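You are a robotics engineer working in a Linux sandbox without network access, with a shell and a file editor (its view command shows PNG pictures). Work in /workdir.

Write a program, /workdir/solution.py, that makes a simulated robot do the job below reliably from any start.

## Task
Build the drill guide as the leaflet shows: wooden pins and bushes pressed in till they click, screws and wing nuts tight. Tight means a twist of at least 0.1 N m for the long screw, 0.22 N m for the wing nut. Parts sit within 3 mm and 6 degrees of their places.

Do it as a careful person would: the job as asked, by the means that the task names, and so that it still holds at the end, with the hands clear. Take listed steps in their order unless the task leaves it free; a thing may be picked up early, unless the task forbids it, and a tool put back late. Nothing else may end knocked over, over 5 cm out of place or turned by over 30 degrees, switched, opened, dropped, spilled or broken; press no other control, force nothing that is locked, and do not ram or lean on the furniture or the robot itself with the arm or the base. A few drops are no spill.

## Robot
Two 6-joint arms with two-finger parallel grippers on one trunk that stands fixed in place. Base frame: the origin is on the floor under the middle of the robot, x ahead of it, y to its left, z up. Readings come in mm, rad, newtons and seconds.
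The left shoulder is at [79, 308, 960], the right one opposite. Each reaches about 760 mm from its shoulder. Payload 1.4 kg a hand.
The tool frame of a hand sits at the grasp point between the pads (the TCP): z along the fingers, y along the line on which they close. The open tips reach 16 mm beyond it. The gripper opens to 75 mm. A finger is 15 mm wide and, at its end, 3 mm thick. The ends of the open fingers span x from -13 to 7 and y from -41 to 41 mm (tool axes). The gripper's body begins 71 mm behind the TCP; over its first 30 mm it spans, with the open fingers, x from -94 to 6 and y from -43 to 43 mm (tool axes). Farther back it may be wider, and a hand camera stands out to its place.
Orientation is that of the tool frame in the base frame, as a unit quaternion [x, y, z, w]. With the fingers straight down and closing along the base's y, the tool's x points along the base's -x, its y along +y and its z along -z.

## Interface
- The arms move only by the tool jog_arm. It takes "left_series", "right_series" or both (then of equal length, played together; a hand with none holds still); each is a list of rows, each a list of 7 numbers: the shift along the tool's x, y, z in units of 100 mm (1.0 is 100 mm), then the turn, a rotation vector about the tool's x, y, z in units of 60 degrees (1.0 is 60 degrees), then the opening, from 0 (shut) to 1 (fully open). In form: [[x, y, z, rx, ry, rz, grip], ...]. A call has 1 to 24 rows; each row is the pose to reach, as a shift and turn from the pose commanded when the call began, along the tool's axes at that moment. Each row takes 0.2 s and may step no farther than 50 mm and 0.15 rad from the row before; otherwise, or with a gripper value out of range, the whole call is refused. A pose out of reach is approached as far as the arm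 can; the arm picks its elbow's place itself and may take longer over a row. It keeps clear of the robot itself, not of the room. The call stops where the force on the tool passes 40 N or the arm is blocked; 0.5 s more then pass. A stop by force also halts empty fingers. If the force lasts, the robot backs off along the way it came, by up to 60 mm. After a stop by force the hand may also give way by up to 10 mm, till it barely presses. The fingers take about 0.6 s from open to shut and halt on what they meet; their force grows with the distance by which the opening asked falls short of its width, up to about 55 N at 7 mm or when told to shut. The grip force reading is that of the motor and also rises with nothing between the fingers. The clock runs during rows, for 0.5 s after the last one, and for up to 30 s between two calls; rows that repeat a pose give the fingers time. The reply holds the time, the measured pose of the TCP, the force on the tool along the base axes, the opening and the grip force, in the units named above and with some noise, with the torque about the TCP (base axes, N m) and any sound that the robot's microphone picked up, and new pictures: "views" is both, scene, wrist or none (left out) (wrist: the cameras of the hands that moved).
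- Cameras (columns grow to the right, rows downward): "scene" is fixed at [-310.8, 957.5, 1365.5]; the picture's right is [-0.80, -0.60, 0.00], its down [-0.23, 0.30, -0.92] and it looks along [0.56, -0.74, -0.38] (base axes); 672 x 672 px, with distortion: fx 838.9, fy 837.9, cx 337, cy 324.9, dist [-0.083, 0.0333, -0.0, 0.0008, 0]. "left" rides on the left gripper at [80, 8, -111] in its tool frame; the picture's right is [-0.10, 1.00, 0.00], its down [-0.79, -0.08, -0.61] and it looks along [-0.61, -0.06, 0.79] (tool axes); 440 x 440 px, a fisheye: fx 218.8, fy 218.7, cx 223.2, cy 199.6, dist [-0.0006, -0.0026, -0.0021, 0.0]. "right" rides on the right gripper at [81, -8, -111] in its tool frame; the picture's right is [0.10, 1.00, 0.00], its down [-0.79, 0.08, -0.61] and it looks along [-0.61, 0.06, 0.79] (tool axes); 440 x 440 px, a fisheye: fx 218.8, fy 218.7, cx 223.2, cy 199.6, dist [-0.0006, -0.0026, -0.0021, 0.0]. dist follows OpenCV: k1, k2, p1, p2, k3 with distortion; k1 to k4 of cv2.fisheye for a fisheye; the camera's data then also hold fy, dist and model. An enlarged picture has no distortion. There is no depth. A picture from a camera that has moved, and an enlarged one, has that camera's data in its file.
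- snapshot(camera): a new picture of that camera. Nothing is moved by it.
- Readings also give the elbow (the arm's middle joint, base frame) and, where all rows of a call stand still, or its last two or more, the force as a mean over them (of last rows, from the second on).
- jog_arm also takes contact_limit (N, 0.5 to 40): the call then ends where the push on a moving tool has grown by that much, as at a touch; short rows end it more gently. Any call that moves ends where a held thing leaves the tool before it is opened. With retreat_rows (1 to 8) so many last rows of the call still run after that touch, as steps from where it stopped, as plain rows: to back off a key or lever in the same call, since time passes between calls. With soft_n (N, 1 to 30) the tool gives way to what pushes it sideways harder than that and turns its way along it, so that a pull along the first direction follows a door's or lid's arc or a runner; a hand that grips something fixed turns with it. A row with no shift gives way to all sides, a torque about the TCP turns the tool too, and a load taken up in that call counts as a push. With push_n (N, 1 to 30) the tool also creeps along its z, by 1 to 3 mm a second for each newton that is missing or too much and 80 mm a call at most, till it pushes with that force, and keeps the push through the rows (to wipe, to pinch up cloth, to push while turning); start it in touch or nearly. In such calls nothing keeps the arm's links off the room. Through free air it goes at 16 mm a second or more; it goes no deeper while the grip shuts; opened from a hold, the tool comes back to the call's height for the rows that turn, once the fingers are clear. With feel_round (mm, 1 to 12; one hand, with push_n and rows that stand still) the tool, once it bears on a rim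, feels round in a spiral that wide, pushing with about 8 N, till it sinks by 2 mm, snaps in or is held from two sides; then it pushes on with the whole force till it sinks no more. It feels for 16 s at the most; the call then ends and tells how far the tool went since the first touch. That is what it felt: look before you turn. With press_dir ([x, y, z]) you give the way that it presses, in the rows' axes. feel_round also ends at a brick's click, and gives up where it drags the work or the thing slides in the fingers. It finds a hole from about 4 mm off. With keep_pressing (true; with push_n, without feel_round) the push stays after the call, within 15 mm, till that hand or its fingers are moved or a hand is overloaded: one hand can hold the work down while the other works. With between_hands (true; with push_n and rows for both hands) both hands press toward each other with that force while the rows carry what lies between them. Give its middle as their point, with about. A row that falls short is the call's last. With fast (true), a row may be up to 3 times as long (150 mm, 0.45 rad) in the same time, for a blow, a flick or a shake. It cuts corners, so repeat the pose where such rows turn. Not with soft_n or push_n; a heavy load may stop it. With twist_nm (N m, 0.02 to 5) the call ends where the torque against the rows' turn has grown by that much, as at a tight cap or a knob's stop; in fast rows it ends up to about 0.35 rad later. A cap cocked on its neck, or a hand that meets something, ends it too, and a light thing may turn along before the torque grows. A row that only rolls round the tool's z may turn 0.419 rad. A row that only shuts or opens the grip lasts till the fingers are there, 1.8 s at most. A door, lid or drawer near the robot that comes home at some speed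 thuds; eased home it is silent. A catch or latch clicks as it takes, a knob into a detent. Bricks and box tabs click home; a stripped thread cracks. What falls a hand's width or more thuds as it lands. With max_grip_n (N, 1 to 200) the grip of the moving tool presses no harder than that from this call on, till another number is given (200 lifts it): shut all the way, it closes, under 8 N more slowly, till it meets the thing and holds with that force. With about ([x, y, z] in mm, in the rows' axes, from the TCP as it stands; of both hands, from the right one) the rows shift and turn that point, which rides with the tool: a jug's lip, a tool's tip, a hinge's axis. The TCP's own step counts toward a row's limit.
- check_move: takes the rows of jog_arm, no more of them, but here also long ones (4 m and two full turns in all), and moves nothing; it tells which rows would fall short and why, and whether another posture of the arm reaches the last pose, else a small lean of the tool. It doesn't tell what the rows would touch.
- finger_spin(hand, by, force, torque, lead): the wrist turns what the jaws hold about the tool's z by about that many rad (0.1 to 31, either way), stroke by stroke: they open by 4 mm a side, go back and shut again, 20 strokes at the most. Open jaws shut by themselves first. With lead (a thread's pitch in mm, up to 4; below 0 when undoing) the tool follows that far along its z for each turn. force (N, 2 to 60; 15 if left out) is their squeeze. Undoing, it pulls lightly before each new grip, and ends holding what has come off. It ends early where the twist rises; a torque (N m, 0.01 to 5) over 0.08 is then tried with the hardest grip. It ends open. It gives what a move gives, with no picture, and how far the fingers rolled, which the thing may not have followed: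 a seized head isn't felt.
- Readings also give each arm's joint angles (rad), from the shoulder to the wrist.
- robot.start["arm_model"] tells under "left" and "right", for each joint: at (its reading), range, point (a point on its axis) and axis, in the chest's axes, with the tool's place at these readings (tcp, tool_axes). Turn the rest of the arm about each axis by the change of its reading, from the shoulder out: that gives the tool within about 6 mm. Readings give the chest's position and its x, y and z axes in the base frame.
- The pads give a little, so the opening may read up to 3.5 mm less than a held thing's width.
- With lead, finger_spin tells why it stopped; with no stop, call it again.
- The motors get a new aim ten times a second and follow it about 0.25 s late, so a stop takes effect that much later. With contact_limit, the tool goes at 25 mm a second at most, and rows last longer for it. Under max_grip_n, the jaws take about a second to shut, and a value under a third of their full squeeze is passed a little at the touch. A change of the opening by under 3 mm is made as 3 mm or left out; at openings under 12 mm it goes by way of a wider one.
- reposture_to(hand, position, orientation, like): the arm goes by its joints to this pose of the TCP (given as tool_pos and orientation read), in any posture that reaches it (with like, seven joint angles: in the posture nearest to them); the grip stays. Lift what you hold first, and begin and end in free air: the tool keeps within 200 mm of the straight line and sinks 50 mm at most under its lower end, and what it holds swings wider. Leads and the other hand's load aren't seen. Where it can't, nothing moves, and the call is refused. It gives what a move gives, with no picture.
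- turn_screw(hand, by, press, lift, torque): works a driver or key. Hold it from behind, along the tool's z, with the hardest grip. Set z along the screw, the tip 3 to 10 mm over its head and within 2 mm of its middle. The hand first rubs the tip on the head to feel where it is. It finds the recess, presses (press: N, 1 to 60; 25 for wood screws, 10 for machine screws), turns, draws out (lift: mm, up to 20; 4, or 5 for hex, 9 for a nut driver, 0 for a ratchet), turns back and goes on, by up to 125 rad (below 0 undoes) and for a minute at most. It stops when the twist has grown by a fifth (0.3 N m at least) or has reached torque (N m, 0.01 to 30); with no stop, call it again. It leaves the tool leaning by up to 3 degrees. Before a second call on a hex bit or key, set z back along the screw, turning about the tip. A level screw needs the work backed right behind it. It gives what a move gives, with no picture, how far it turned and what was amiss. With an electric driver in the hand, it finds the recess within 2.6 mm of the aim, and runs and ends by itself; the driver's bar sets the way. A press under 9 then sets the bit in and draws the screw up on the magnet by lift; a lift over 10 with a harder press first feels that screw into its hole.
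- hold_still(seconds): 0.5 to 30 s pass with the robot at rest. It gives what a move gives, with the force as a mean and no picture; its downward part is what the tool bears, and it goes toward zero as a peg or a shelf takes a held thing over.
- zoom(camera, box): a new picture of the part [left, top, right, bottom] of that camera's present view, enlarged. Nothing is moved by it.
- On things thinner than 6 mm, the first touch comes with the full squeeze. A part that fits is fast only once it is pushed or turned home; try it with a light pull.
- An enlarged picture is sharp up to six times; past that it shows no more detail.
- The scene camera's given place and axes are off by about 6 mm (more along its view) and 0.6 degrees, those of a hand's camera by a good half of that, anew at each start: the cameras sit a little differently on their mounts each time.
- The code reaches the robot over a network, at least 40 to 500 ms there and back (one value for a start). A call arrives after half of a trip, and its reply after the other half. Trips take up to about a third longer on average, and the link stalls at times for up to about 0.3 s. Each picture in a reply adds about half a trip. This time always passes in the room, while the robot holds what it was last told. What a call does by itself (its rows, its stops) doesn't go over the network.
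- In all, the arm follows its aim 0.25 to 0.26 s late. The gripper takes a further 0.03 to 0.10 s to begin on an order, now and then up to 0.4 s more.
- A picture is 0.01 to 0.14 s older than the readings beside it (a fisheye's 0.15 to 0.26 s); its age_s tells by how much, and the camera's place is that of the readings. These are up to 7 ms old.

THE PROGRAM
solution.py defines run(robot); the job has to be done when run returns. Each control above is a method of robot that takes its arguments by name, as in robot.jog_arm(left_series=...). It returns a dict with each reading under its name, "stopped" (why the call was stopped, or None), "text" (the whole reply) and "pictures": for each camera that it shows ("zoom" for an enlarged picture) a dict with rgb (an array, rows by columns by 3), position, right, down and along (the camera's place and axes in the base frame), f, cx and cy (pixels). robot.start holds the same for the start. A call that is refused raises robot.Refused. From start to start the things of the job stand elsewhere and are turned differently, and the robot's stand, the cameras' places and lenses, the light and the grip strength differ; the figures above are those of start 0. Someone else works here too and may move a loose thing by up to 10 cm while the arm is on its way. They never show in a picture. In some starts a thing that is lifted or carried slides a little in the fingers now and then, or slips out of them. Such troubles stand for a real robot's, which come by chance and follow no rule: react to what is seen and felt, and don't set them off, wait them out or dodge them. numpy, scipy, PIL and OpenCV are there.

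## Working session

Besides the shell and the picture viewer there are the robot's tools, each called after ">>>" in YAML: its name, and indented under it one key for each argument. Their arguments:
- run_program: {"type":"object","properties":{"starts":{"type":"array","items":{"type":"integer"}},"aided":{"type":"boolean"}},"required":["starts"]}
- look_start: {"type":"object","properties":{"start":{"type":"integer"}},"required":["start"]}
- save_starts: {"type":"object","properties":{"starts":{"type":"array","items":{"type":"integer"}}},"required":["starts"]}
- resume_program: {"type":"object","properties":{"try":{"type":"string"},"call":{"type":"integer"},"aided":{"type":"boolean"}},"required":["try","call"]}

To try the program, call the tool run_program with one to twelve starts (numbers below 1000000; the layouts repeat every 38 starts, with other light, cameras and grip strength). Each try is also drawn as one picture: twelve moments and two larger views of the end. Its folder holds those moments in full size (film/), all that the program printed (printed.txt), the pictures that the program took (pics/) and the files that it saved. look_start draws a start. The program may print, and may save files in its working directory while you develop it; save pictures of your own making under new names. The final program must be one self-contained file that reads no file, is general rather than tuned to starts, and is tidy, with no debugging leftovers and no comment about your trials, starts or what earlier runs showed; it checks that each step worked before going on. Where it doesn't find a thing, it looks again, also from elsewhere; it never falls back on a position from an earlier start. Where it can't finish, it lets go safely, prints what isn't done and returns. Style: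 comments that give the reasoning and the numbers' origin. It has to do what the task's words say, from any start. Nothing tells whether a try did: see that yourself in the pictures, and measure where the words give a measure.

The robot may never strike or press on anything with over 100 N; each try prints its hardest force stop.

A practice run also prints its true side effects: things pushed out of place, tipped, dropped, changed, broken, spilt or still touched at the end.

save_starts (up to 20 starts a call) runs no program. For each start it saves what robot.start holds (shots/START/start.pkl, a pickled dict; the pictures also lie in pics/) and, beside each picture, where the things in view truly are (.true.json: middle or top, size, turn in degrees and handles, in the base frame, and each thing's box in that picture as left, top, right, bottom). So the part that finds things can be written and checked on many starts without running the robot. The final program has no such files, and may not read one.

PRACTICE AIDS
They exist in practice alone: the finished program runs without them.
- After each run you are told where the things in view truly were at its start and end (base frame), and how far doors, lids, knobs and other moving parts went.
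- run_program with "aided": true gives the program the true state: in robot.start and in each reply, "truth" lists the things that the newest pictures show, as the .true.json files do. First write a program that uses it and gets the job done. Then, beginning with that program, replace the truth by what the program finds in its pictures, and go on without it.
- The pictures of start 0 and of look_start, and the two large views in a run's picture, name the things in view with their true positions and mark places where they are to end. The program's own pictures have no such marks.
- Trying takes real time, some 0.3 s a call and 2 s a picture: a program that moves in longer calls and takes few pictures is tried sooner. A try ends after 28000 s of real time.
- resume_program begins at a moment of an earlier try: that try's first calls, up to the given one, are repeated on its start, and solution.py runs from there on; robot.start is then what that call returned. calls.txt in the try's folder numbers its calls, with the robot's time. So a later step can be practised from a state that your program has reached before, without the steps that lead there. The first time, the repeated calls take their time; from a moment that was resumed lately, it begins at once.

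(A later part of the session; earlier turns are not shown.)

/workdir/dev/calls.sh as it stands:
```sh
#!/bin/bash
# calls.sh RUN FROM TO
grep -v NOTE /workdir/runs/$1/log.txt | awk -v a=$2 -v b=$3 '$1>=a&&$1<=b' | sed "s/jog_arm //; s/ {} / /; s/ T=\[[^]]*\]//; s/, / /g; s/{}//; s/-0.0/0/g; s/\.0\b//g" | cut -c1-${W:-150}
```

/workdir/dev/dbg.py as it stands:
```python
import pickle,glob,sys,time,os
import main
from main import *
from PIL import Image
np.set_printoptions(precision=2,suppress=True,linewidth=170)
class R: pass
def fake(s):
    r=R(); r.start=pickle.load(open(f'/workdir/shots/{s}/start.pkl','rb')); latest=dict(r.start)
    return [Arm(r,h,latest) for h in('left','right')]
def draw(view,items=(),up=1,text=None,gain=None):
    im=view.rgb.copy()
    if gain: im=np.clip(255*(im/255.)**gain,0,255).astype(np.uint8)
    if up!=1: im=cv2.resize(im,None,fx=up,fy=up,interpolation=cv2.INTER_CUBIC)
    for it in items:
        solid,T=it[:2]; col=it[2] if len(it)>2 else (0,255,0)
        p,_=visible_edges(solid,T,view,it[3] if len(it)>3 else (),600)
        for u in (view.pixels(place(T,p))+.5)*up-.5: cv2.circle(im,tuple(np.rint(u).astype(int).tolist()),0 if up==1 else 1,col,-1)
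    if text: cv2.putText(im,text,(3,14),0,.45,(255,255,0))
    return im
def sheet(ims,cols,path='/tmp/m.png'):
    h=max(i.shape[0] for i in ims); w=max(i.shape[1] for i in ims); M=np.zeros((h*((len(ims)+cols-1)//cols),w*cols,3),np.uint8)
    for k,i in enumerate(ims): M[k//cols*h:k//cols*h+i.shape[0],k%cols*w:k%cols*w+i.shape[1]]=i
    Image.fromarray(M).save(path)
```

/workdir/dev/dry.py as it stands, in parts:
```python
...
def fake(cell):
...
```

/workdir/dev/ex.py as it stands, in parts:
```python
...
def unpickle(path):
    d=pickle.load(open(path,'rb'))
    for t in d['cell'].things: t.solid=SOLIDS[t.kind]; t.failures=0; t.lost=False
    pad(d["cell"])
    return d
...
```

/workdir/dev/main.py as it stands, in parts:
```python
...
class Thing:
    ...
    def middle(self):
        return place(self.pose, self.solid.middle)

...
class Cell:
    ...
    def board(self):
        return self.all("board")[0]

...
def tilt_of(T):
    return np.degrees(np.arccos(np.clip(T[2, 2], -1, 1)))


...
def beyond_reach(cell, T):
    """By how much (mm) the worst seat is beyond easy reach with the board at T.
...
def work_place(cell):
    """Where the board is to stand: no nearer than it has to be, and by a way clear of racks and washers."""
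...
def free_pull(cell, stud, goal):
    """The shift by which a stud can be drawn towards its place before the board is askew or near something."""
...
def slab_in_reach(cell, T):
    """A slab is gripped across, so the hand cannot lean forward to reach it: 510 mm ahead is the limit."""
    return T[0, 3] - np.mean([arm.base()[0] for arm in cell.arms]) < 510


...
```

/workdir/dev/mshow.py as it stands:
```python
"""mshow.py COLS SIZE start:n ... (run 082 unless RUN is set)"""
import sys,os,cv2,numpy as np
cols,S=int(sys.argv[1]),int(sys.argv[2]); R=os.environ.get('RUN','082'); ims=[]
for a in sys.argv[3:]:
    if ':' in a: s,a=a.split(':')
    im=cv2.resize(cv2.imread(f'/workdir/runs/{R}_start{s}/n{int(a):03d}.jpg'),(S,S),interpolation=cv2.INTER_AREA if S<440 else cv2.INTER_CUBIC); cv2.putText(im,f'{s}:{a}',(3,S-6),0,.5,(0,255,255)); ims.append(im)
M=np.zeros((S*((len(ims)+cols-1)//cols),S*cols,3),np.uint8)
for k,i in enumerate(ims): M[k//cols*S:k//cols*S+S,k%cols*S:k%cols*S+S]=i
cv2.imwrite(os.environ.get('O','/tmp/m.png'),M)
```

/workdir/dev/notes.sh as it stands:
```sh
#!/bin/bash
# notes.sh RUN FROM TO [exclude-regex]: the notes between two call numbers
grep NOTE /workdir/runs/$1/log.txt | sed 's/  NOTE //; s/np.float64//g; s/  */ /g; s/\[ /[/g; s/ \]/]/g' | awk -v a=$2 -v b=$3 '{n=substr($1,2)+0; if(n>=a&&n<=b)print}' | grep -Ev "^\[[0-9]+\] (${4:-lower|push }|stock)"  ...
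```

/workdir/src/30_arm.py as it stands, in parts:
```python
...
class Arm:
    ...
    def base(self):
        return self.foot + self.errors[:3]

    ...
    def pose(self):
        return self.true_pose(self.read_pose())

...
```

View /tmp/m.png

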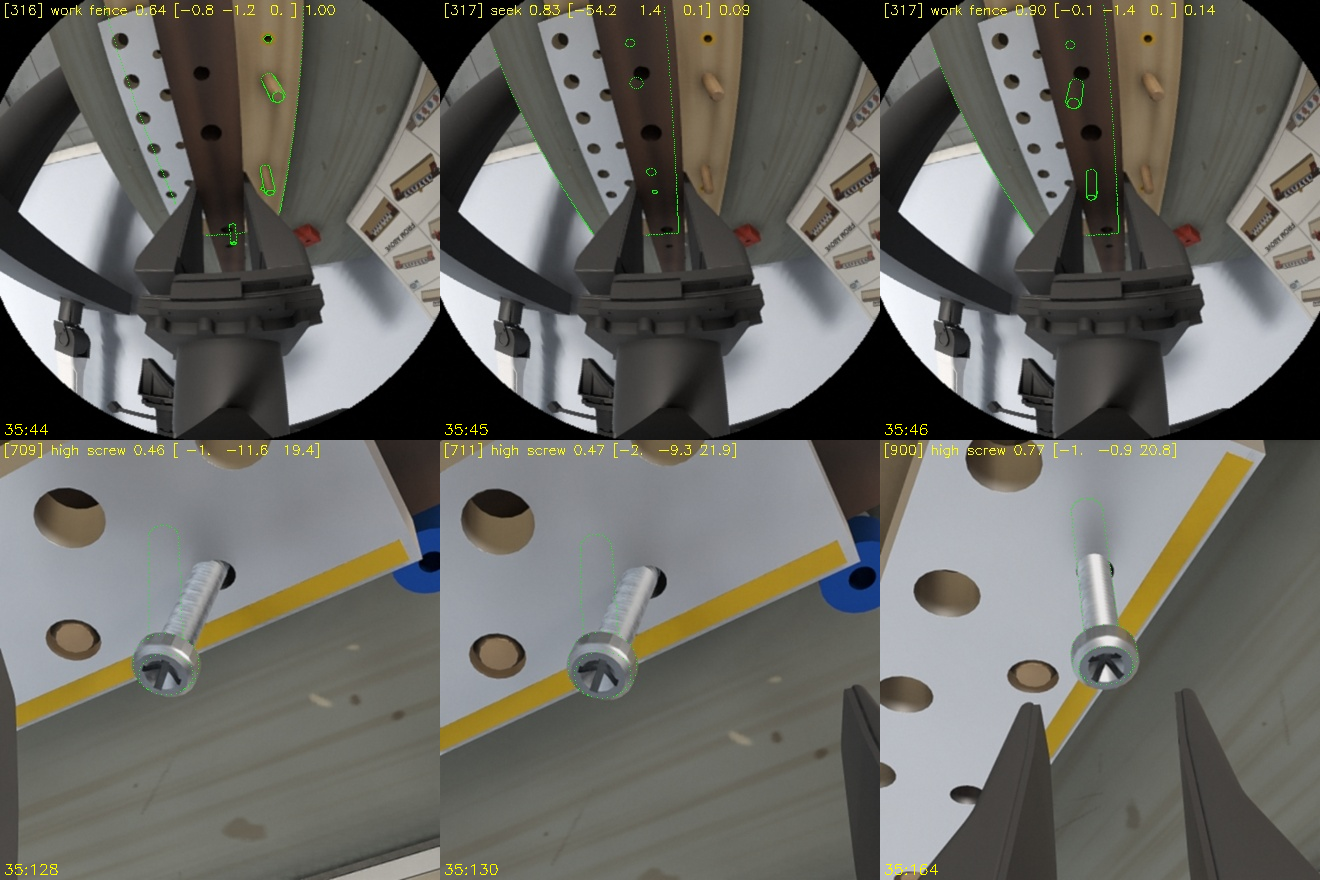

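```bash
cd /workdir && W=140 dev/calls.sh 085_start35 1026 1038; W=130 dev/notes.sh 085_start37 380 570 "lower|push |floor" | tail -32; RUN=085 python dev/mshow.py 3 440 35:188 189 190 191 193 194
```

```text
1026 l n=2 [-2.5 0 4.4 0 0 0 0] -> t=1888 p=[490.3 -48.3 819] F=[1.1 -1.2 0.3] w=3.3/53 {"left joints allow a turn about the tool's z of": [
1027 l n=2 [-2.7 -0.6 4.2 0.1 0 0.1 0] -> t=1889.2 p=[490.3 -48.5 814.1] F=[0.5 -1.6 0.9] w=3.3/52.9 {"left joints allow a turn about the to
1028 l n=2 [-2.5 -0.7 4 0.1 0 0.1 0] -> t=1890.4 p=[489.7 -47.6 809.8] F=[2.6 -2.4 -0.2] w=3.3/53.4 {"left joints allow a turn about the too
1029 l n=3 [0 0 0 0 0 0 0] {'max_grip_n': 12} -> t=1891.7 p=[489.9 -48 807.7] F=[2.4 -4.1 0.2] w=3.9/13.2 {"left joints allow a turn about t
1030 l n=3 [0 0 0 0 0 0 0] {'max_grip_n': 3} -> t=1893.1 p=[489.9 -47.8 807.6] F=[0.9 -1.7 1.7] w=4.1/6.8 {"left joints allow a turn about t
1031 l n=3 [0 0 0 0 0 0 8.8] {'max_grip_n': 200} -> t=1894.7 p=[487.9 -47.1 808.6] F=[-0.8 -0.4 -0.4] w=8.2/0.9 {"left joints allow a turn a
1032 l n=3 [0 0 0 0 0 0 15.3] -> t=1896.1 p=[488.1 -47.2 809.1] F=[-1.8 1.7 -0.1] w=15.2/0.1 {"left joints allow a turn about the tool's z o
1033 l n=8 [14 -0.4 -24.2 0.4 0.7 -0.1 15.3] -> t=1898.5 p=[486.1 -46.6 829.1] F=[0.5 -0.4 -1.3] w=15.2/0 {"left joints allow a turn about t
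1034 l n=24 [183.6 -293 -21.8 22.5 -11.6 -81.4 15.3] -> t=1904.1 p=[449.7 279.5 937.8] F=[8.6 -3.2 1.6] w=15.2/0 {"left joints allow a turn 
1035 l n=20 [161.3 -97.8 -30 14.3 -4.3 -64.1 15.3] -> t=1908.9 p=[283.9 371.2 975.1] F=[4.6 0.5 2.4] w=15.2/0 {"left joints allow a turn abo
1036 r n=24 [-216 180.9 87.6 -1.8 -8.5 -23.3 75] -> t=1914.5 p=[484.2 -119.7 889.8] F=[-10.7 -5.9 -1.8] w=75/0 {"right joints allow a turn a
1037 r n=9 [-38.7 61.3 61.6 -1.2 -2.5 -6.7 75] -> t=1917 p=[501.4 -43.5 836.9] F=[-2.1 -0.8 0.6] w=75/0.1 {"right joints allow a turn about 
1038 zoom r
[562] plan screw [426.5 -173.1 746.5] 86 []
[562] TROUBLE no hand gets the screw at [427. -173. 747.] to its seat
[562] plan screw [426.5 -173.1 746.5] 86 []
[562] plan screw [426.5 -173.1 746.5] 86 []
[562] plan screw [426.5 -173.1 746.5] 86 []
[562] TROUBLE no hand gets the screw at [427. -173. 747.] to its seat
[562] plan screw [426.5 -173.1 746.5] 86 []
[562] plan screw [426.5 -173.1 746.5] 86 []
[562] plan screw [426.5 -173.1 746.5] 86 []
[562] TROUBLE no hand gets the screw at [427. -173. 747.] to its seat
[562] plan screw [426.5 -173.1 746.5] 86 []
[562] plan screw [426.5 -173.1 746.5] 86 []
[562] plan screw [426.5 -173.1 746.5] 86 []
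[562] TROUBLE no hand gets the screw at [427. -173. 747.] to its seat
[562] plan screw [426.5 -173.1 746.5] 86 []
[562] plan screw [426.5 -173.1 746.5] 86 []
[562] plan screw [426.5 -173.1 746.5] 86 []
[562] TROUBLE no hand gets the screw at [427. -173. 747.] to its seat
[562] plan screw [426.5 -173.1 746.5] 86 []
[562] plan screw [426.5 -173.1 746.5] 86 []
[562] plan screw [426.5 -173.1 746.5] 86 []
[562] TROUBLE no hand gets the screw at [427. -173. 747.] to its seat
[562] plan screw [426.5 -173.1 746.5] 86 []
[562] plan screw [426.5 -173.1 746.5] 86 []
[562] plan screw [426.5 -173.1 746.5] 86 []
[562] TROUBLE no hand gets the screw at [427. -173. 747.] to its seat
[562] plan screw [426.5 -173.1 746.5] 86 []
[562] plan screw [426.5 -173.1 746.5] 86 []
[562] plan screw [426.5 -173.1 746.5] 86 []
[562] TROUBLE no hand gets the screw at [427. -173. 747.] to its seat
[564] SAY Not done: screw, blue bush, red bush, blue bush, red bush, blue bush, red bush, blue bush, stop block, stop block, washe
[564] END t=1109 cpu=341
```

View /tmp/m.png

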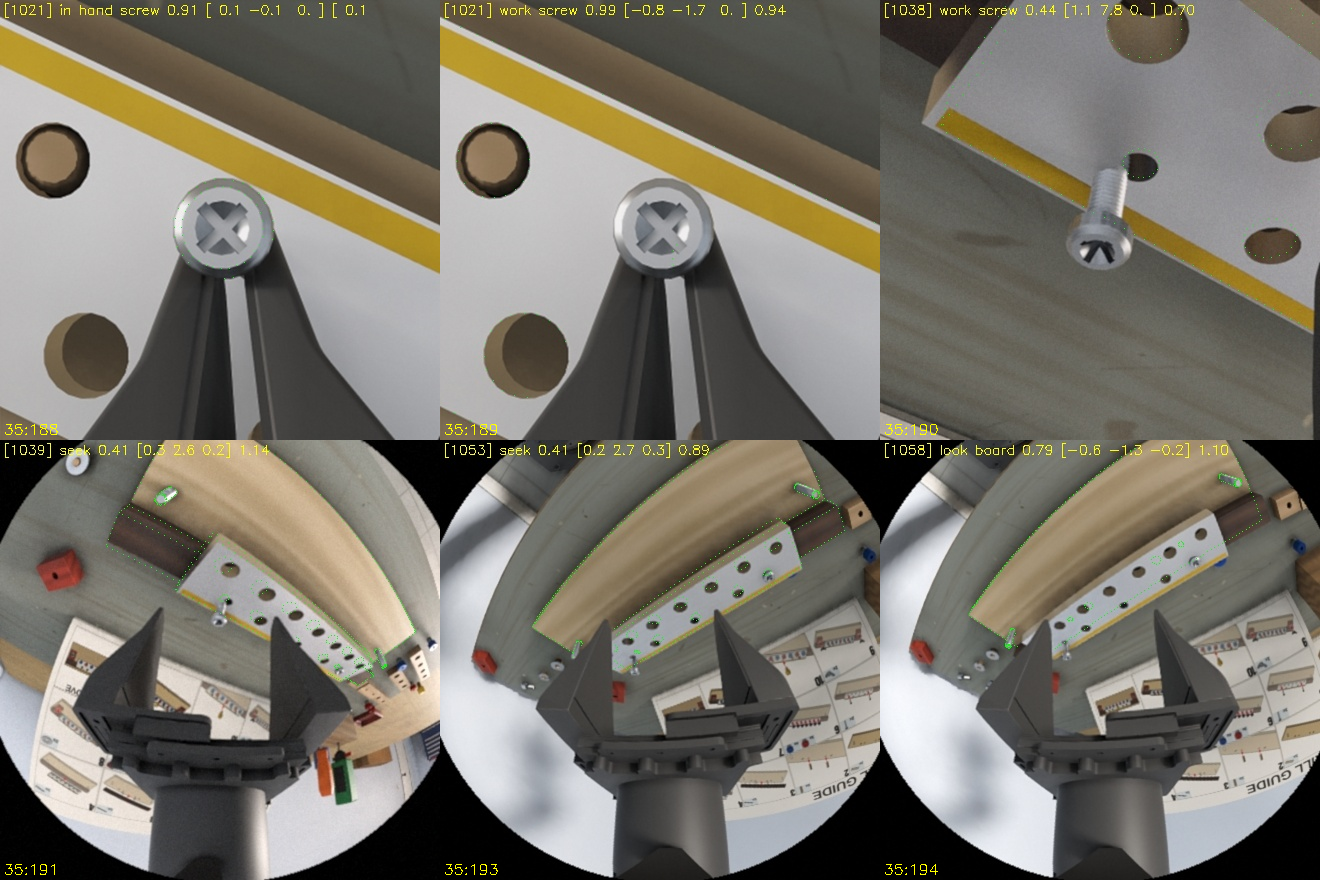

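```bash
cd /workdir && cat src/45_fit* && sed -n 1,130p src/50_cell*
```

```text
# ======================================================================================
# Fitting shapes to the edges in pictures
# ======================================================================================

def edge_field(view):
    """Per pixel, the 2 x 2 tensor of the squared colour gradient, in units of the grain.

    Dividing by the local brightness makes an edge as strong in the hand's shadow as in the
    light. Hue counts more than brightness, as a shadow on the grey mat has no edge in it.
    """
    if view.field is None:
        red, green, blue = view.rgb.astype(np.float32).transpose(2, 0, 1)
        grey, size = (red + green + blue) / 3, 0.7 if view.lens.get("model") == "fisheye" else 1.2
        planes = [cv2.GaussianBlur(grey, (0, 0), size)]
        planes += [1.5 * cv2.GaussianBlur(channel - green, (0, 0), 1.3 * size) for channel in (red, blue)]
        gx, gy = (np.array([cv2.Sobel(plane, -1, *order) for plane in planes]) for order in ((1, 0), (0, 1)))
        field = np.array([(gx * gx).sum(0), (gx * gy).sum(0), (gy * gy).sum(0)])
        field /= (cv2.GaussianBlur(grey, (0, 0), 8 * size) + 25) ** 2
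        view.field = field / max(np.median((field[0] + field[2])[40:180, 60:380]), 1e-4)
    return view.field


def edge_strength(view, pixels, normals):
    """How much more the colour changes across a line than along it."""
    xx, xy, yy = (map_coordinates(plane, np.moveaxis(pixels, -1, 0)[::-1], order=1) for plane in edge_field(view))
    nx, ny = normals[..., 0], normals[..., 1]
    across = np.maximum(xx * nx * nx + 2 * xy * nx * ny + yy * ny * ny, 0)
    return np.maximum(np.sqrt(across) - 0.7 * np.sqrt(np.maximum(xx + yy - across, 0)), 0)


def credit(strength):
    """0 for grain, towards 1 for a clear edge, so that one bright edge cannot outvote the rest."""
    return strength ** 2 / (strength ** 2 + 2.5 ** 2)


def visible_edges(solid, T, view, cover=(), most=260):
    """Edge points in the solid's frame, and their normals in the picture.

    cover: (solid, pose) pairs that may stand in front. None: not even the hand does.
    """
    points, along = solid.edges(place(inverse(T), view.eye))
    keep = view.shows(place(T, points), None if cover is None else 0.6)
    for other, there in cover or ():
        back = inverse(there)
        keep &= ~screened(place(back @ T, points), place(back, view.eye), other.pieces, 0.05)
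    keep = np.nonzero(keep)[0]
    keep = keep[::len(keep) // most + 1]
    tangent = unit(view.pixels(place(T, points[keep] + 0.1 * along[keep])) - view.pixels(place(T, points[keep])))
    return points[keep], tangent[:, ::-1] * (1, -1)


def freedom(shifts=(), turns=()):
    """Ways in which a pose is uncertain: shifts (mm) and turns (rad), each as long as its spread."""
    return np.array([np.r_[v, 0, 0, 0] for v in shifts] + [np.r_[0, 0, 0, v] for v in turns])


def nearest_edges(view, pixels, normals, span):
    """For each pixel, the way along its normal to the best edge within about `span`, and its worth."""
    steps = np.linspace(-1.5, 1.5, 25) * span
    profile = edge_strength(view, pixels[:, None] + steps[:, None] * normals[:, None], normals[:, None])
    before, here, after = profile[:, :-2], profile[:, 1:-1], profile[:, 2:]
    worth = credit(here) * (here >= np.maximum(before, after)) * np.exp(-0.5 * (steps[1:-1] / span) ** 2)
    pick = np.arange(len(pixels)), worth.argmax(1)
    nudge = 0.5 * (after - before)[pick] / np.maximum((2 * here - before - after)[pick], 1e-6)
    return steps[1:-1][pick[1]] + np.clip(nudge, -1, 1) * (steps[1] - steps[0]), worth[pick]


def fit(solid, T, views, free, reach=2.0, cover=(), pivot=None):
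    """Moves a solid, within `free`, till its edges lie on those of the pictures.

    reach is how far off (mm) the edges may be at first. Returns the pose and the share of
    its visible edges that the pictures bear out.
    """
    centre = place(T, solid.middle) if pivot is None else pivot
    amounts, support = np.zeros(len(free)), 0.0

    def moved(u):
        twist = u @ free
        return shifted(swung(T, centre, twist[3:]), twist[:3])

    for width in np.geomspace(reach, min(reach, 0.35), 7):
        now = moved(amounts)
        nudged = [moved(amounts + 0.01 * step) for step in np.eye(len(free))]
        slopes, offsets, weights, worths = [], [], [], []
        for view in views:
            points, normals = visible_edges(solid, now, view, cover)
            if len(points) >= 8:
                pixels, span = view.pixels(place(now, points)), max(width * view.scale(centre), 1.2)
                offset, worth = nearest_edges(view, pixels, normals, span)
                slope = [((view.pixels(place(other, points)) - pixels) * normals).sum(1) / 0.01 for other in nudged]
                slopes.append(np.array(slope).T / span)
                offsets.append(offset / span)
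                # Neighbouring samples share their errors: a picture counts as 60 of them.
                weights.append(9 * worth * min(1, 60 / len(points)))
                worths.append(worth)
        if not slopes:
            return T, 0.0
        slope, offset, weight = np.vstack(slopes), np.concatenate(offsets), np.concatenate(weights)
        change = np.zeros(len(free))
        for _ in range(4):
            trust = weight / (1 + 6 * (offset - slope @ change) ** 2)
            change = np.linalg.solve(slope.T * trust @ slope + np.eye(len(free)), slope.T * trust @ offset - amounts)
        amounts, support = amounts + change, np.concatenate(worths).mean()
    return moved(amounts), support


def edge_maps(view, blur):
    """Edge credit for eight directions of the normal, widened by `blur` pixels."""
    xx, xy, yy = edge_field(view)
    maps = []
    for angle in np.arange(8) * np.pi / 8:
        nx, ny = np.float32(np.cos(angle)), np.float32(np.sin(angle))
        across = np.maximum(xx * nx * nx + 2 * xy * nx * ny + yy * ny * ny, 0)
        strength = np.maximum(np.sqrt(across) - np.sqrt(np.maximum(xx + yy - across, 0)), 0)
        maps.append(cv2.GaussianBlur(credit(strength), (0, 0), blur))
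    return np.array(maps)


def search(solid, guesses, views, shifts, cover=(), keep=3, most=90):
    """Scores each guessed pose at each shift by the edges under it. Returns the best, one per guess."""
    step = np.sort(np.linalg.norm(shifts - shifts[0], axis=1))[1]
    # Where the edges leave a shift open, as along a slab, the least one is to win.
    scores = np.tile(-0.04 * (shifts ** 2).sum(1) / (shifts ** 2).sum(1).max(), (len(guesses), 1))
    for view in views:
        maps = edge_maps(view, max(0.6, 0.45 * step * view.scale(place(guesses[0], solid.middle))))
        for T, score in zip(guesses, scores):
            points, normals = visible_edges(solid, T, view, cover, most)
            if len(points) >= 8:
                there = place(T, points)
                pixels = view.pixels(there)
                slopes = np.array([view.pixels(there + axis) - pixels for axis in np.eye(3)])
                pixels = np.rint(pixels + np.tensordot(shifts, slopes, 1)).astype(int)
                pixels = np.clip(pixels, 0, np.array(maps.shape[:0:-1]) - 1)
                bins = np.rint(np.arctan2(normals[:, 1], normals[:, 0]) * 8 / np.pi).astype(int) % 8
                score += maps[bins, pixels[..., 1], pixels[..., 0]].sum(1) / max(len(points), 30)
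    return [shifted(guesses[i], shifts[scores[i].argmax()]) for i in np.argsort(-scores.max(1), kind="stable")[:keep]]


def grid(reach, step, first=X, second=Y):
    steps = np.arange(-np.ceil(reach / step), np.ceil(reach / step) + 1) * step
    return np.array([a * first + b * second for a in steps for b in steps if np.hypot(a, b) <= reach + step])


def view_grid(view, point, reach, step, rise):
    """Shifts that move a point evenly over the picture, each the likeliest one that does so.

    rise: how uncertain the point's height is, for 1 mm that its place is.
    """
    ray = unit(point - view.eye)
    across = unit(np.cross(ray, view.pose[:3, 1]) * (1, 1, 0))
    upward = unit(np.cross(across, ray))
    likeliest = upward * (1, 1, rise ** 2)
    return grid(reach, step, across, likeliest / (likeliest @ upward))


# ======================================================================================
# Keeping clear of things
# ======================================================================================

def with_margins(*groups):
    """Rows of (x, y, z, margin, side): side tells which finger a point moves with."""
    return np.vstack([np.c_[points, np.full(len(points), margin), np.full(len(points), side)]
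                      for points, margin, side in groups])


# The farther from the fingertips, the less exactly a point's place is known.
SHUT = finger_pieces(0)
HAND_SKIN = with_margins((skin(SHUT[0], 3), 0, -1), (skin(SHUT[3], 3), 0, 1),
                         *[(skin(SHUT[i], 7), margin, side) for i, margin, side in ((1, 1.5, -1), (2, 4, -1), (4, 1.5, 1), (5, 4, 1))],
                         *[(skin(piece, 11), 5, 0) for piece in HAND_PIECES + CAMERA_PIECES])
FINGER_SKIN = HAND_SKIN[HAND_SKIN[:, 4] != 0]
BODY_SKIN = np.vstack([skin(piece, 45) for piece in (HAND_PIECES[0], CAMERA_PIECES[0])])
WRIST_SKIN = with_margins((skin(block((-40, 112), (-38, 38), (-40, 88)), 16), 10, 0))  # on the wrist pitch link


def finger_points(opening):
    return FINGER_SKIN[:, :3] + np.outer(FINGER_SKIN[:, 4], Y * opening / 2)


class Thing:
    """A loose part: what kind it is, where it lies and, once it is built in, its seat."""

    def __init__(self, kind, T):
        self.kind, self.solid, self.pose, self.seat = kind, SOLIDS[kind], T, None
        self.lost = False  # then the pose is only a guess
        self.clicked, self.fast = False, False
        self.seems_higher = 0.0  # mm, as the hand that last looked at it judges heights
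        self.failures = 0  # tries that came to nothing since it was last put down elsewhere

    @property
    def middle(self):
        return place(self.pose, self.solid.middle)

    @property
    def pieces(self):
        return [place(self.pose, corners) for corners in self.solid.parts]


class Obstacles:
    """Convex pieces standing on the bench."""

    FIXED = [(faces_of(piece), piece) for piece in SUPPORTS + FURNITURE]

    def __init__(self, things, fixed=True, caution=1.0):
        self.caution = caution
        self.pieces = self.FIXED * fixed + [(faces @ inverse(thing.pose), place(thing.pose, corners)) for thing in things
                                            for faces, corners in zip(thing.solid.pieces, thing.solid.parts)]
        self.low, self.high = (np.reshape([bound(corners, 0) for _, corners in self.pieces], (-1, 3)) for bound in (np.min, np.max))

    def heights(self):
        """A map of the tops, with a cell for 2 mm, that starts at x = 0 and y = -800."""
        heights = np.zeros((500, 800), np.float32)
        for i in np.argsort(self.high[:, 2]):
            cells = np.int32(self.pieces[i][1][:, 1::-1] / 2 + (400, 0))
            cv2.fillConvexPoly(heights, cv2.convexHull(cells), self.high[i, 2])
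        return heights

    def under_body(self, tools):
        """A quick test, for a stack of tool poses, that nothing reaches up to the hand's body."""
        x, y, z = np.moveaxis(tools[:, :3, :3] @ BODY_SKIN.T + tools[:, :3, 3:], 1, 0)
        return (z > self.heights[np.clip(x // 2, 0, 499).astype(int), np.clip(y // 2 + 400, 0, 799).astype(int)] + 3).all(1)

    def clearance(self, points, margins=0.0, enough=12.0):
        """The least room that the points have beyond their margins, counted up to `enough`."""
        margins = np.broadcast_to(margins, len(points))
        reach = enough + margins.max()
        across = np.ascontiguousarray(points.T)
        low, high = self.low[:, :, None] - reach, self.high[:, :, None] + reach
        for i in np.nonzero(((low[..., 0] < across.max(1)) & (high[..., 0] > across.min(1))).all(1))[0]:
            near, faces = ((across > low[i]) & (across < high[i])).all(0), self.pieces[i][0]
            if near.any():
                enough = min(enough, ((faces[:, :3] @ across[:, near] + faces[:, 3:]).max(0) - margins[near]).min())
        return enough

    def around(self, arm, T, opening, load=None):
        """The room round a hand at T, and round the points (tool frame) of what it carries."""
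        points = HAND_SKIN[:, :3] + np.outer(HAND_SKIN[:, 4], Y * opening / 2)
        wrist = shifted(chain(joints_for(shifted(T, -arm.base())))[3], arm.base())
        # With less caution the margins shrink towards a brush of 2 mm, which the soft arm takes with under 1 N.
        room = min(self.clearance(place(frame, rows), self.caution * (margins + 2) - 2)
                   for frame, rows, margins in ((T, points, HAND_SKIN[:, 3]), (wrist, WRIST_SKIN[:, :3], WRIST_SKIN[:, 3])))
        if T[0, 3] - arm.base()[0] < 345:
            room = min(room, arm.off_body(T) - 3)
        return room if load is None else min(room, self.clearance(place(T, load)))


class Cell:
    """The two arms and all that is known of the bench."""

    def __init__(self, robot):
        latest = dict(robot.start)
        self.left, self.right = self.arms = [Arm(robot, name, latest) for name in ("left", "right")]
        self.things = []
        self.searched = []  # the kinds that were missing, each with a place where one was then looked for
        self.lane = []  # convex pieces: the board's way, which is to be kept free
        self.caution = 1.0  # the share of the margins round the hands that is kept; less where they leave no way

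    def all(self, kind):
        return [thing for thing in self.things if thing.kind == kind]

    @property
    def board(self):
        return self.all("board")[0]

    def loose(self):
        """The small parts that are not built in."""
        return [thing for thing in self.things if not thing.seat and thing.kind not in SLABS]

    def on_board(self):
        """The board, what is built onto it and what lies on it."""
        def rides(thing):
            local = place(inverse(self.board.pose), thing.middle)
            return thing.seat or (abs(local[:2]) < self.board.solid.high[:2]).all() and local[2] > 21

        return [thing for thing in self.things if thing is self.board or rides(thing)]

    def move(self, thing, T):
        """Takes up a new pose of a thing. If it is part of the work, all of the work goes with it."""
        change = T @ inverse(thing.pose)
        for other in self.on_board() if thing is self.board or thing.seat else [thing]:
            other.pose = change @ other.pose

    def obstacles(self, *without):
        held = [arm.held for arm in self.arms]
```

```bash
cd /workdir && W=130 dev/notes.sh 085_start37 380 530 "lower|push |floor" | tail -24; W=130 dev/notes.sh 085_start31 80 260 "lower|push |floor|candidate|grip|in hand" | head -30; W=130 dev/notes.sh 085_start36 80 300 "lower|push |floor|grip|in hand|candidate" | head -24; cat dev/ex.py | head -120
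```

```text
[455] seek 0.66 [-0.1 -0.2 0.1] -0.53 #67
[455] work fence 0.65 [-0.2 0.1 0.] -0.81 #68
[455] high fence 0.89 [0.3 0.2 0.1] #69
[455] DONE 2 fence t=868 cpu=89
[455] plan plate [422. -124.4 768.2] 1 [(0.3, 'l', 15, True)]
[458] look plate 0.86 [-5.5 -0. 0.5] 0.17 #70
[467] grip 49.50 50 [-0.1 -0.9 0.2] [-0.3 0.4 0.]
[470] in hand plate 0.92 [-0.2 -0.2 0.3] [0.7 0.3 0.1] #71
[470] work plate 0.83 [0.8 0.6 0.] -0.67 #72
[486] hop [-0.9 -0.3 -13.5] 11.78 [0. 0. 0.] [0.4 -0.3 -0.]
[487] pushed [-0.7 -0.2 -14.4] 11.97
[491] work plate 0.74 [-0.7 -0.4 0.] -0.65 #73
[491] high plate 0.84 [-0.5 0.3 0.7] #74
[491] DONE 3 plate t=924 cpu=90
[491] plan screw [461. 125.8 746.9] 85 [(50.6, 'l', -15, True), (24.7, 'l', 15, False)]
[494] look screw 0.65 [-0.4 1.2 -0.2] 85.19 -0.00 #75
[505] grip 3.10 6 [1.2 0.6 1.6] [-0.8 0.1 0.1]
[509] in hand screw 0.64 [-6.7 -5.8 -11.5] [-1. -2.1 0.2] #76
[520] plan screw [426.5 -173.1 746.5] 86 []
[520] plan screw [426.5 -173.1 746.5] 86 []
[520] plan screw [426.5 -173.1 746.5] 86 []
[520] TROUBLE no hand gets the screw at [427. -173. 747.] to its seat
[520] plan screw [373.9 86. 746.6] 87 [(7.0, 'l', 54, True)]
[523] look screw 0.82 [3.2 -1.4 -0.1] 85.59 -2.66 #77
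[94] calibrated [-42.5 -47.4 -1.7] [-64.7 -49.7 -1.4] [(0.74), (0.61), (0.68)]
[96] look red bush 0.95 [1.2 2.9 -0.7] 0.39 0.00 #0
[98] look red bush 0.95 [1.8 -1.7 -0.] 0.39 -0.00 #1
[120] look red bush 0.97 [0.3 0.5 0.] 0.21 -0.00 #3
[123] look index pin 0.89 [-0.6 2.1 0.] 0.00 -0.00 #4
[148] look index pin 0.86 [-0.3 0.3 -0.] 0.02 -0.00 #6
[153] look screw 0.56 [0.3 -0.1 0.1] 86.75 0.00 #7
[176] look screw 0.64 [-1.3 -0.1 -0.2] 86.13 -0.00 #9
[178] look screw 0.71 [-0.1 1.3 -1.6] 85.58 -0.01 #10
[203] look screw 0.53 [14.1 0.6 11.1] 41.82 0.00 #12
[208] look board 0.68 [7.2 -74.9 -0.4] 3.14 #13
[219] look board 0.53 [7.2 -10.4 0.2] 2.89 #14
[224] look index pin 0.85 [-0.2 -1.4 -0.] 0.00 0.00 #15
[244] look index pin 0.85 [0.2 0.6 -0.] 0.00 0.00 #17
[247] look screw 0.75 [-0.3 0.9 0.4] 85.10 -0.00 #18
[93] calibrated [-46.6 -50.3 -4.8] [-56.6 -51.8 -0.4] [(0.76), (0.63), (0.66)]
[95] look stop block 0.88 [0.5 0. 0.] 0.00 -0.00 #0
[115] look stop block 0.85 [-0.3 0.2 0.] 0.15 -0.00 #2
[119] look blue bush 0.93 [-2.5 -1.1 -0.9] 0.00 0.00 #3
[121] look blue bush 0.93 [0.2 0.1 0.] 0.00 0.00 #4
[143] look blue bush 0.94 [1.2 -0.3 0.] 0.00 0.00 #6
[147] look blue bush 0.89 [-0.6 1.1 0.] 0.03 0.08 #7
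[169] look blue bush 0.90 [2.2 0.2 0.] 0.00 0.06 #9
[172] look screw 0.75 [-2.5 -3.6 0.4] 84.63 -0.70 #10
[202] look screw 0.87 [1.5 0.4 0.6] 84.44 -1.28 #12
[204] look plate 0.83 [-0.1 1. 0.6] -0.12 #13
[227] look plate 0.79 [0.7 0.3 0.6] -0.01 #15
[229] look fence 0.67 [1.2 -1.3 -0.2] -0.38 #16
[249] look fence 0.73 [1.1 -0. -0.1] 179.82 #18
[249] plan pin [525. 246. 764.] 0 [(12.5, 'l', 45, True), (24.0, 'l', 21, False), (37.5, 'l', -36, False)]
[253] look pin 0.05 [5. -10.8 0.] 0.00 4.31 #19
[253] TROUBLE the pin is not where it was seen
[263] look pin 0.44 [-0. 1.2 0.] 0.00 -0.00 #20
[265] look pin 0.36 [0.2 0.5 0.] 0.00 -0.00 #21
[267] look pin 0.31 [3. -9.4 13.8] 0.00 0.08 #22
[269] look pin 0.39 [-6. -6.8 0.3] 89.17 -0.00 #23
[271] look pin 0.44 [0.4 -5.9 -0.] 89.31 -0.04 #24
[271] plan pin [525. 288. 764.] 0 [(12.5, 'l', 45, True), (24.0, 'l', 21, False), (37.5, 'l', -36, False)]
[274] look pin 0.45 [-1. -1.5 0.] 0.00 0.16 #25
"""dev-only: restore a saved cell in a resumed run; notes go to the printout and to picture sheets"""
import sys,time,pickle; sys.path.insert(0,'/workdir/dev')
import main
from main import *
from rec import *
from dbg import draw,sheet
np.set_printoptions(precision=1,suppress=True,linewidth=170)
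IMS=[]; STATE={'quiet':()}
def note(*what):
    out=[]; pics=[]
    for w in what:
        if isinstance(w,Cell): keep(w,'s%s'%what[1],quiet=True); out.append('t=%.0f cpu=%.0f'%(w.left.latest['time'],time.process_time()))
        elif isinstance(w,list) and len(w) and isinstance(w[0],View): pass
        elif isinstance(w,tuple) and len(w) and isinstance(w[0],View): pics.append(w)
        elif isinstance(w,(float,np.floating)): out.append('%.2f'%w)
        else: out.append(str(w))
    r=STATE.get('r'); line=f"[{r.n if r else ''}] "+' '.join(out)
    for w in pics:
        items=[(w[i],w[i+1],c) for i,c in zip(range(1,len(w),2),((0,255,0),(255,0,255),(0,255,255)))]
        IMS.append(cv2.resize(draw(w[0],items,text=line[:50]),(440,440))); line+=f' #{len(IMS)-1}'
        cv2.imwrite(f'n{len(IMS)-1:03d}.jpg',IMS[-1][...,::-1]); 
        if STATE.get('views') and len(w)>1:
            v=copy.copy(w[0]); v.field=None; v.arm=None; pickle.dump((what[:2] if isinstance(what[1],str) else what[:1],v,w[2]),open(f'v{len(IMS)-1:03d}.pk','wb'))
        if STATE.get('lean'): IMS[-1]=None
    if r: r.log.write('  NOTE '+line+'\n'); r.log.flush()
    if str(what[0]) not in STATE['quiet']: print(line)
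main.note=note
def restore(robot,path,n=None):
    d=pickle.load(open(path,'rb')); cell=d['cell']; r=Rec(robot,n or d['n']); STATE['r']=r
    pad(cell)
    latest=cell.left.latest; latest.update(robot.start)
    for a in cell.arms:
        a.robot=r; a.latest=latest; a.free=getattr(a,"free",0.); a.heard=""; a.span=a.width()
        if n or not d.get('aims'): a.anchor()
    for t in cell.things: t.failures=getattr(t,"failures",0); t.lost=getattr(t,"lost",False); t.solid=SOLIDS[t.kind]; t.seat=getattr(t,'seat',None); t.pose=pose(t.pose[:3,3],Rotation.from_matrix(t.pose[:3,:3]).as_matrix())
    return cell,r,d
def keep(cell,name,quiet=False,**kw):
    r=cell.left.robot; lat=cell.left.latest; pics=lat.pop('pictures',None); save(dict(cell=cell,n=r.n,aims=True,**kw),name+'.pk')
    if not quiet: note('state',name,'call',r.n)
def desc(T): return np.r_[T[:3,3],np.degrees(turn_vector(T))]
def extra(arm):
    t=arm.latest['text']; return [l[:110] for l in t.split('\n') if not l.startswith(('left_','right_','chest','time','left joints','right joints','stops so far'))]
def kinds(cell,kind): return [t for t in cell.things if t.kind==kind]
def load_view(arm,stem,width=28):
    import json
    d=json.load(open(stem+'.json')); d['rgb']=cv2.imread(stem+'.png')[...,::-1].copy(); arm.latest[f'{arm.name}_gripper_width']=width
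    if 'dist' not in d and 'zoom' not in stem: d={**arm.lens,**d}
    return View(arm,d)
def unpickle(path):
    d=pickle.load(open(path,'rb'))
    for t in d['cell'].things: t.solid=SOLIDS[t.kind]; t.failures=0; t.lost=False
    pad(d["cell"])
    return d
def pad(cell):
    cell.searched=getattr(cell,"searched",[])
    cell.lane=getattr(cell,'lane',[]); cell.caution=getattr(cell,'caution',1.0)
    for a in cell.arms: a.barred=getattr(a,"barred",[]); a.adrift=False
    for t in cell.things: t.clicked=getattr(t,'clicked',False); t.seat=getattr(t,'seat',None)
    for a in cell.arms: a.free=getattr(a,'free',0.); a.heard=''; a.held=getattr(a,'held',None)
    for a in cell.arms: a.mat_colour=getattr(a,'mat_colour',np.array([4.9,4.9,4.8]))
    for t in cell.things: t.fast=getattr(t,'fast',bool(t.seat))
    for a in cell.arms: a.errors=np.r_[a.errors,np.zeros(len(ERROR_SPREAD)-len(a.errors))]

QUIET=("candidate","rocked",'lower','slide','push','in hand','work','look','stroke','state','pressed','high','plan','grip','felt','hop','pushed','wiggled','caught','HEARD','stock','pulled','calibrated','DONE','floor','fence','astray','slab guesses','seek')
def whole(robot,quiet=QUIET):
    """the whole job with a log"""
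    r=Rec(robot); STATE.update(r=r,quiet=quiet,lean=True); main.print=lambda *a:note('SAY',*a) if not str(a[0]).startswith('Trouble') else None
    try: main.run(r)
    finally: note('END','t=%.0f cpu=%.0f'%(r.time,time.process_time()))
def onward(robot,path,quiet=QUIET,last=19):
    """the rest of the job from a kept state"""
    cell,r,d=restore(robot,path); STATE.update(quiet=quiet,lean=True); main.print=lambda *a:None
    for i,seat in enumerate(SEATS[:last+1]):
        if i<=int(os.path.basename(path)[1:-3]): continue
        if i in(0,4): persist(cell,r,bring_board)
        if not persist(cell,r,build_in,seat): break
        note('DONE',i,seat.kind,cell)
    for t in cell.things: t.lost=False
    persist(cell,r,stand_clear); note('END',i)

class Enough(BaseException): pass
def trial(robot,seats=range(20),cap=4300,tries=5,before=None,quiet=QUIET):
    """the job, or some of its seats; a seat that fails is skipped; ends at a simulated time"""
    import traceback
    r=Rec(robot); STATE.update(r=r,quiet=quiet+('seek',),lean=True); main.print=lambda *a:None
    cell=Cell(r)
    def keep_on(step,*args):
        cell.caution,cell.left.barred,cell.right.barred=1.0,[],[]
        for _ in range(tries):
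            if r.time>cap: raise Enough
            try:
                free_hands(cell)
                for t in [t for t in cell.things if t.lost]: find_again(cell,t)
                step(cell,*args); return True
            except (Trouble,r.Refused) as e:
                note('TROUBLE',e)
                if isinstance(e,NoWay): cell.caution*=0.6
            except Exception: note('BUG',traceback.format_exc()[-700:])
        return False
    try:
        keep_on(take_stock)
        for i in seats:
            if i in (0,4) or (i>4 and 4 not in seats and i==min(k for k in seats if k>4)): keep_on(bring_board); cell.lane=[]
            if i==0 and before: keep_on(before)
            if keep_on(build_in,SEATS[i]): note('DONE',i,SEATS[i].kind,cell)
            else:
                note('FAILED',i,SEATS[i].kind)
                if i<4: break
    except Enough: note('CAP')
    try:
        for t in cell.things: t.lost=False
        free_hands(cell); stand_clear(cell)
    finally: note('END','t=%.0f cpu=%.0f'%(r.time,time.process_time()))
def start_number():
    import re
    m=re.search(r'start(\d+)',os.getcwd()); return int(m.group(1)) if m else -1
def washer_flat(cell):
    t=cell.all('washer')[0]
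    if t.middle[2]>748: note('washer to mat',move_to(cell,t,stands_aside(cell,t,t.pose)),t.middle)
def survey_views(run):
```

```bash
cd /workdir && cat > dev/t36.py <<'E'
import sys; sys.path.insert(0,'/workdir/dev')
from dry import *
cell=unpickle('/workdir/runs/085_start36/s0.pk')['cell']; fake(cell)
for t in cell.things: print(t.kind,t.middle.round(),round(tilt_of(t.pose)))
goal=work_place(cell); print('goal',goal[:2,3],beyond_reach(cell,goal),beyond_reach(cell,cell.board.pose),cell.left.base())
for s in STUDS: print(free_pull(cell,s,goal))
print(slab_in_reach(cell, cell.board.pose @ pose((65, 0, 0))))
E
ls runs/085_start36/*.pk; OMP_NUM_THREADS=1 python dev/t36.py
```

```text
runs/085_start36/s-1.pk
runs/085_start36/s0.pk
plate [341. -85. 749.] 0
board [ 569. -114.  768.] 0
fence [399. -85. 753.] 0
pin [609. -66. 773.] 0
washer [ 475. -362.  753.] 0
washer [ 475. -422.  753.] 0
stop block [ 391. -377.  752.] 0
stop block [ 408. -530.  752.] 0
blue bush [441. 123. 753.] 0
blue bush [370. 238. 753.] 0
blue bush [590. 253. 753.] 0
blue bush [ 419. -452.  753.] 0
red bush [570. 147. 753.] 0
red bush [531. 335. 753.] 0
red bush [464. 351. 738.] 72
index pin [378. 351. 751.] 0
wing nut [ 519. -482.  750.] 90
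wing nut [ 615. -451.  750.] 90
screw [ 569. -378.  747.] 84
screw [588.  97. 747.] 84
pin [656. 424. 735.] 89
goal [400. -85.] -0.9928978007039859 154.9726033856831 [ 13.4 249.7 955.2]
[-3.5  0.6  0. ]
[-3.4  0.6  0. ]
False
```

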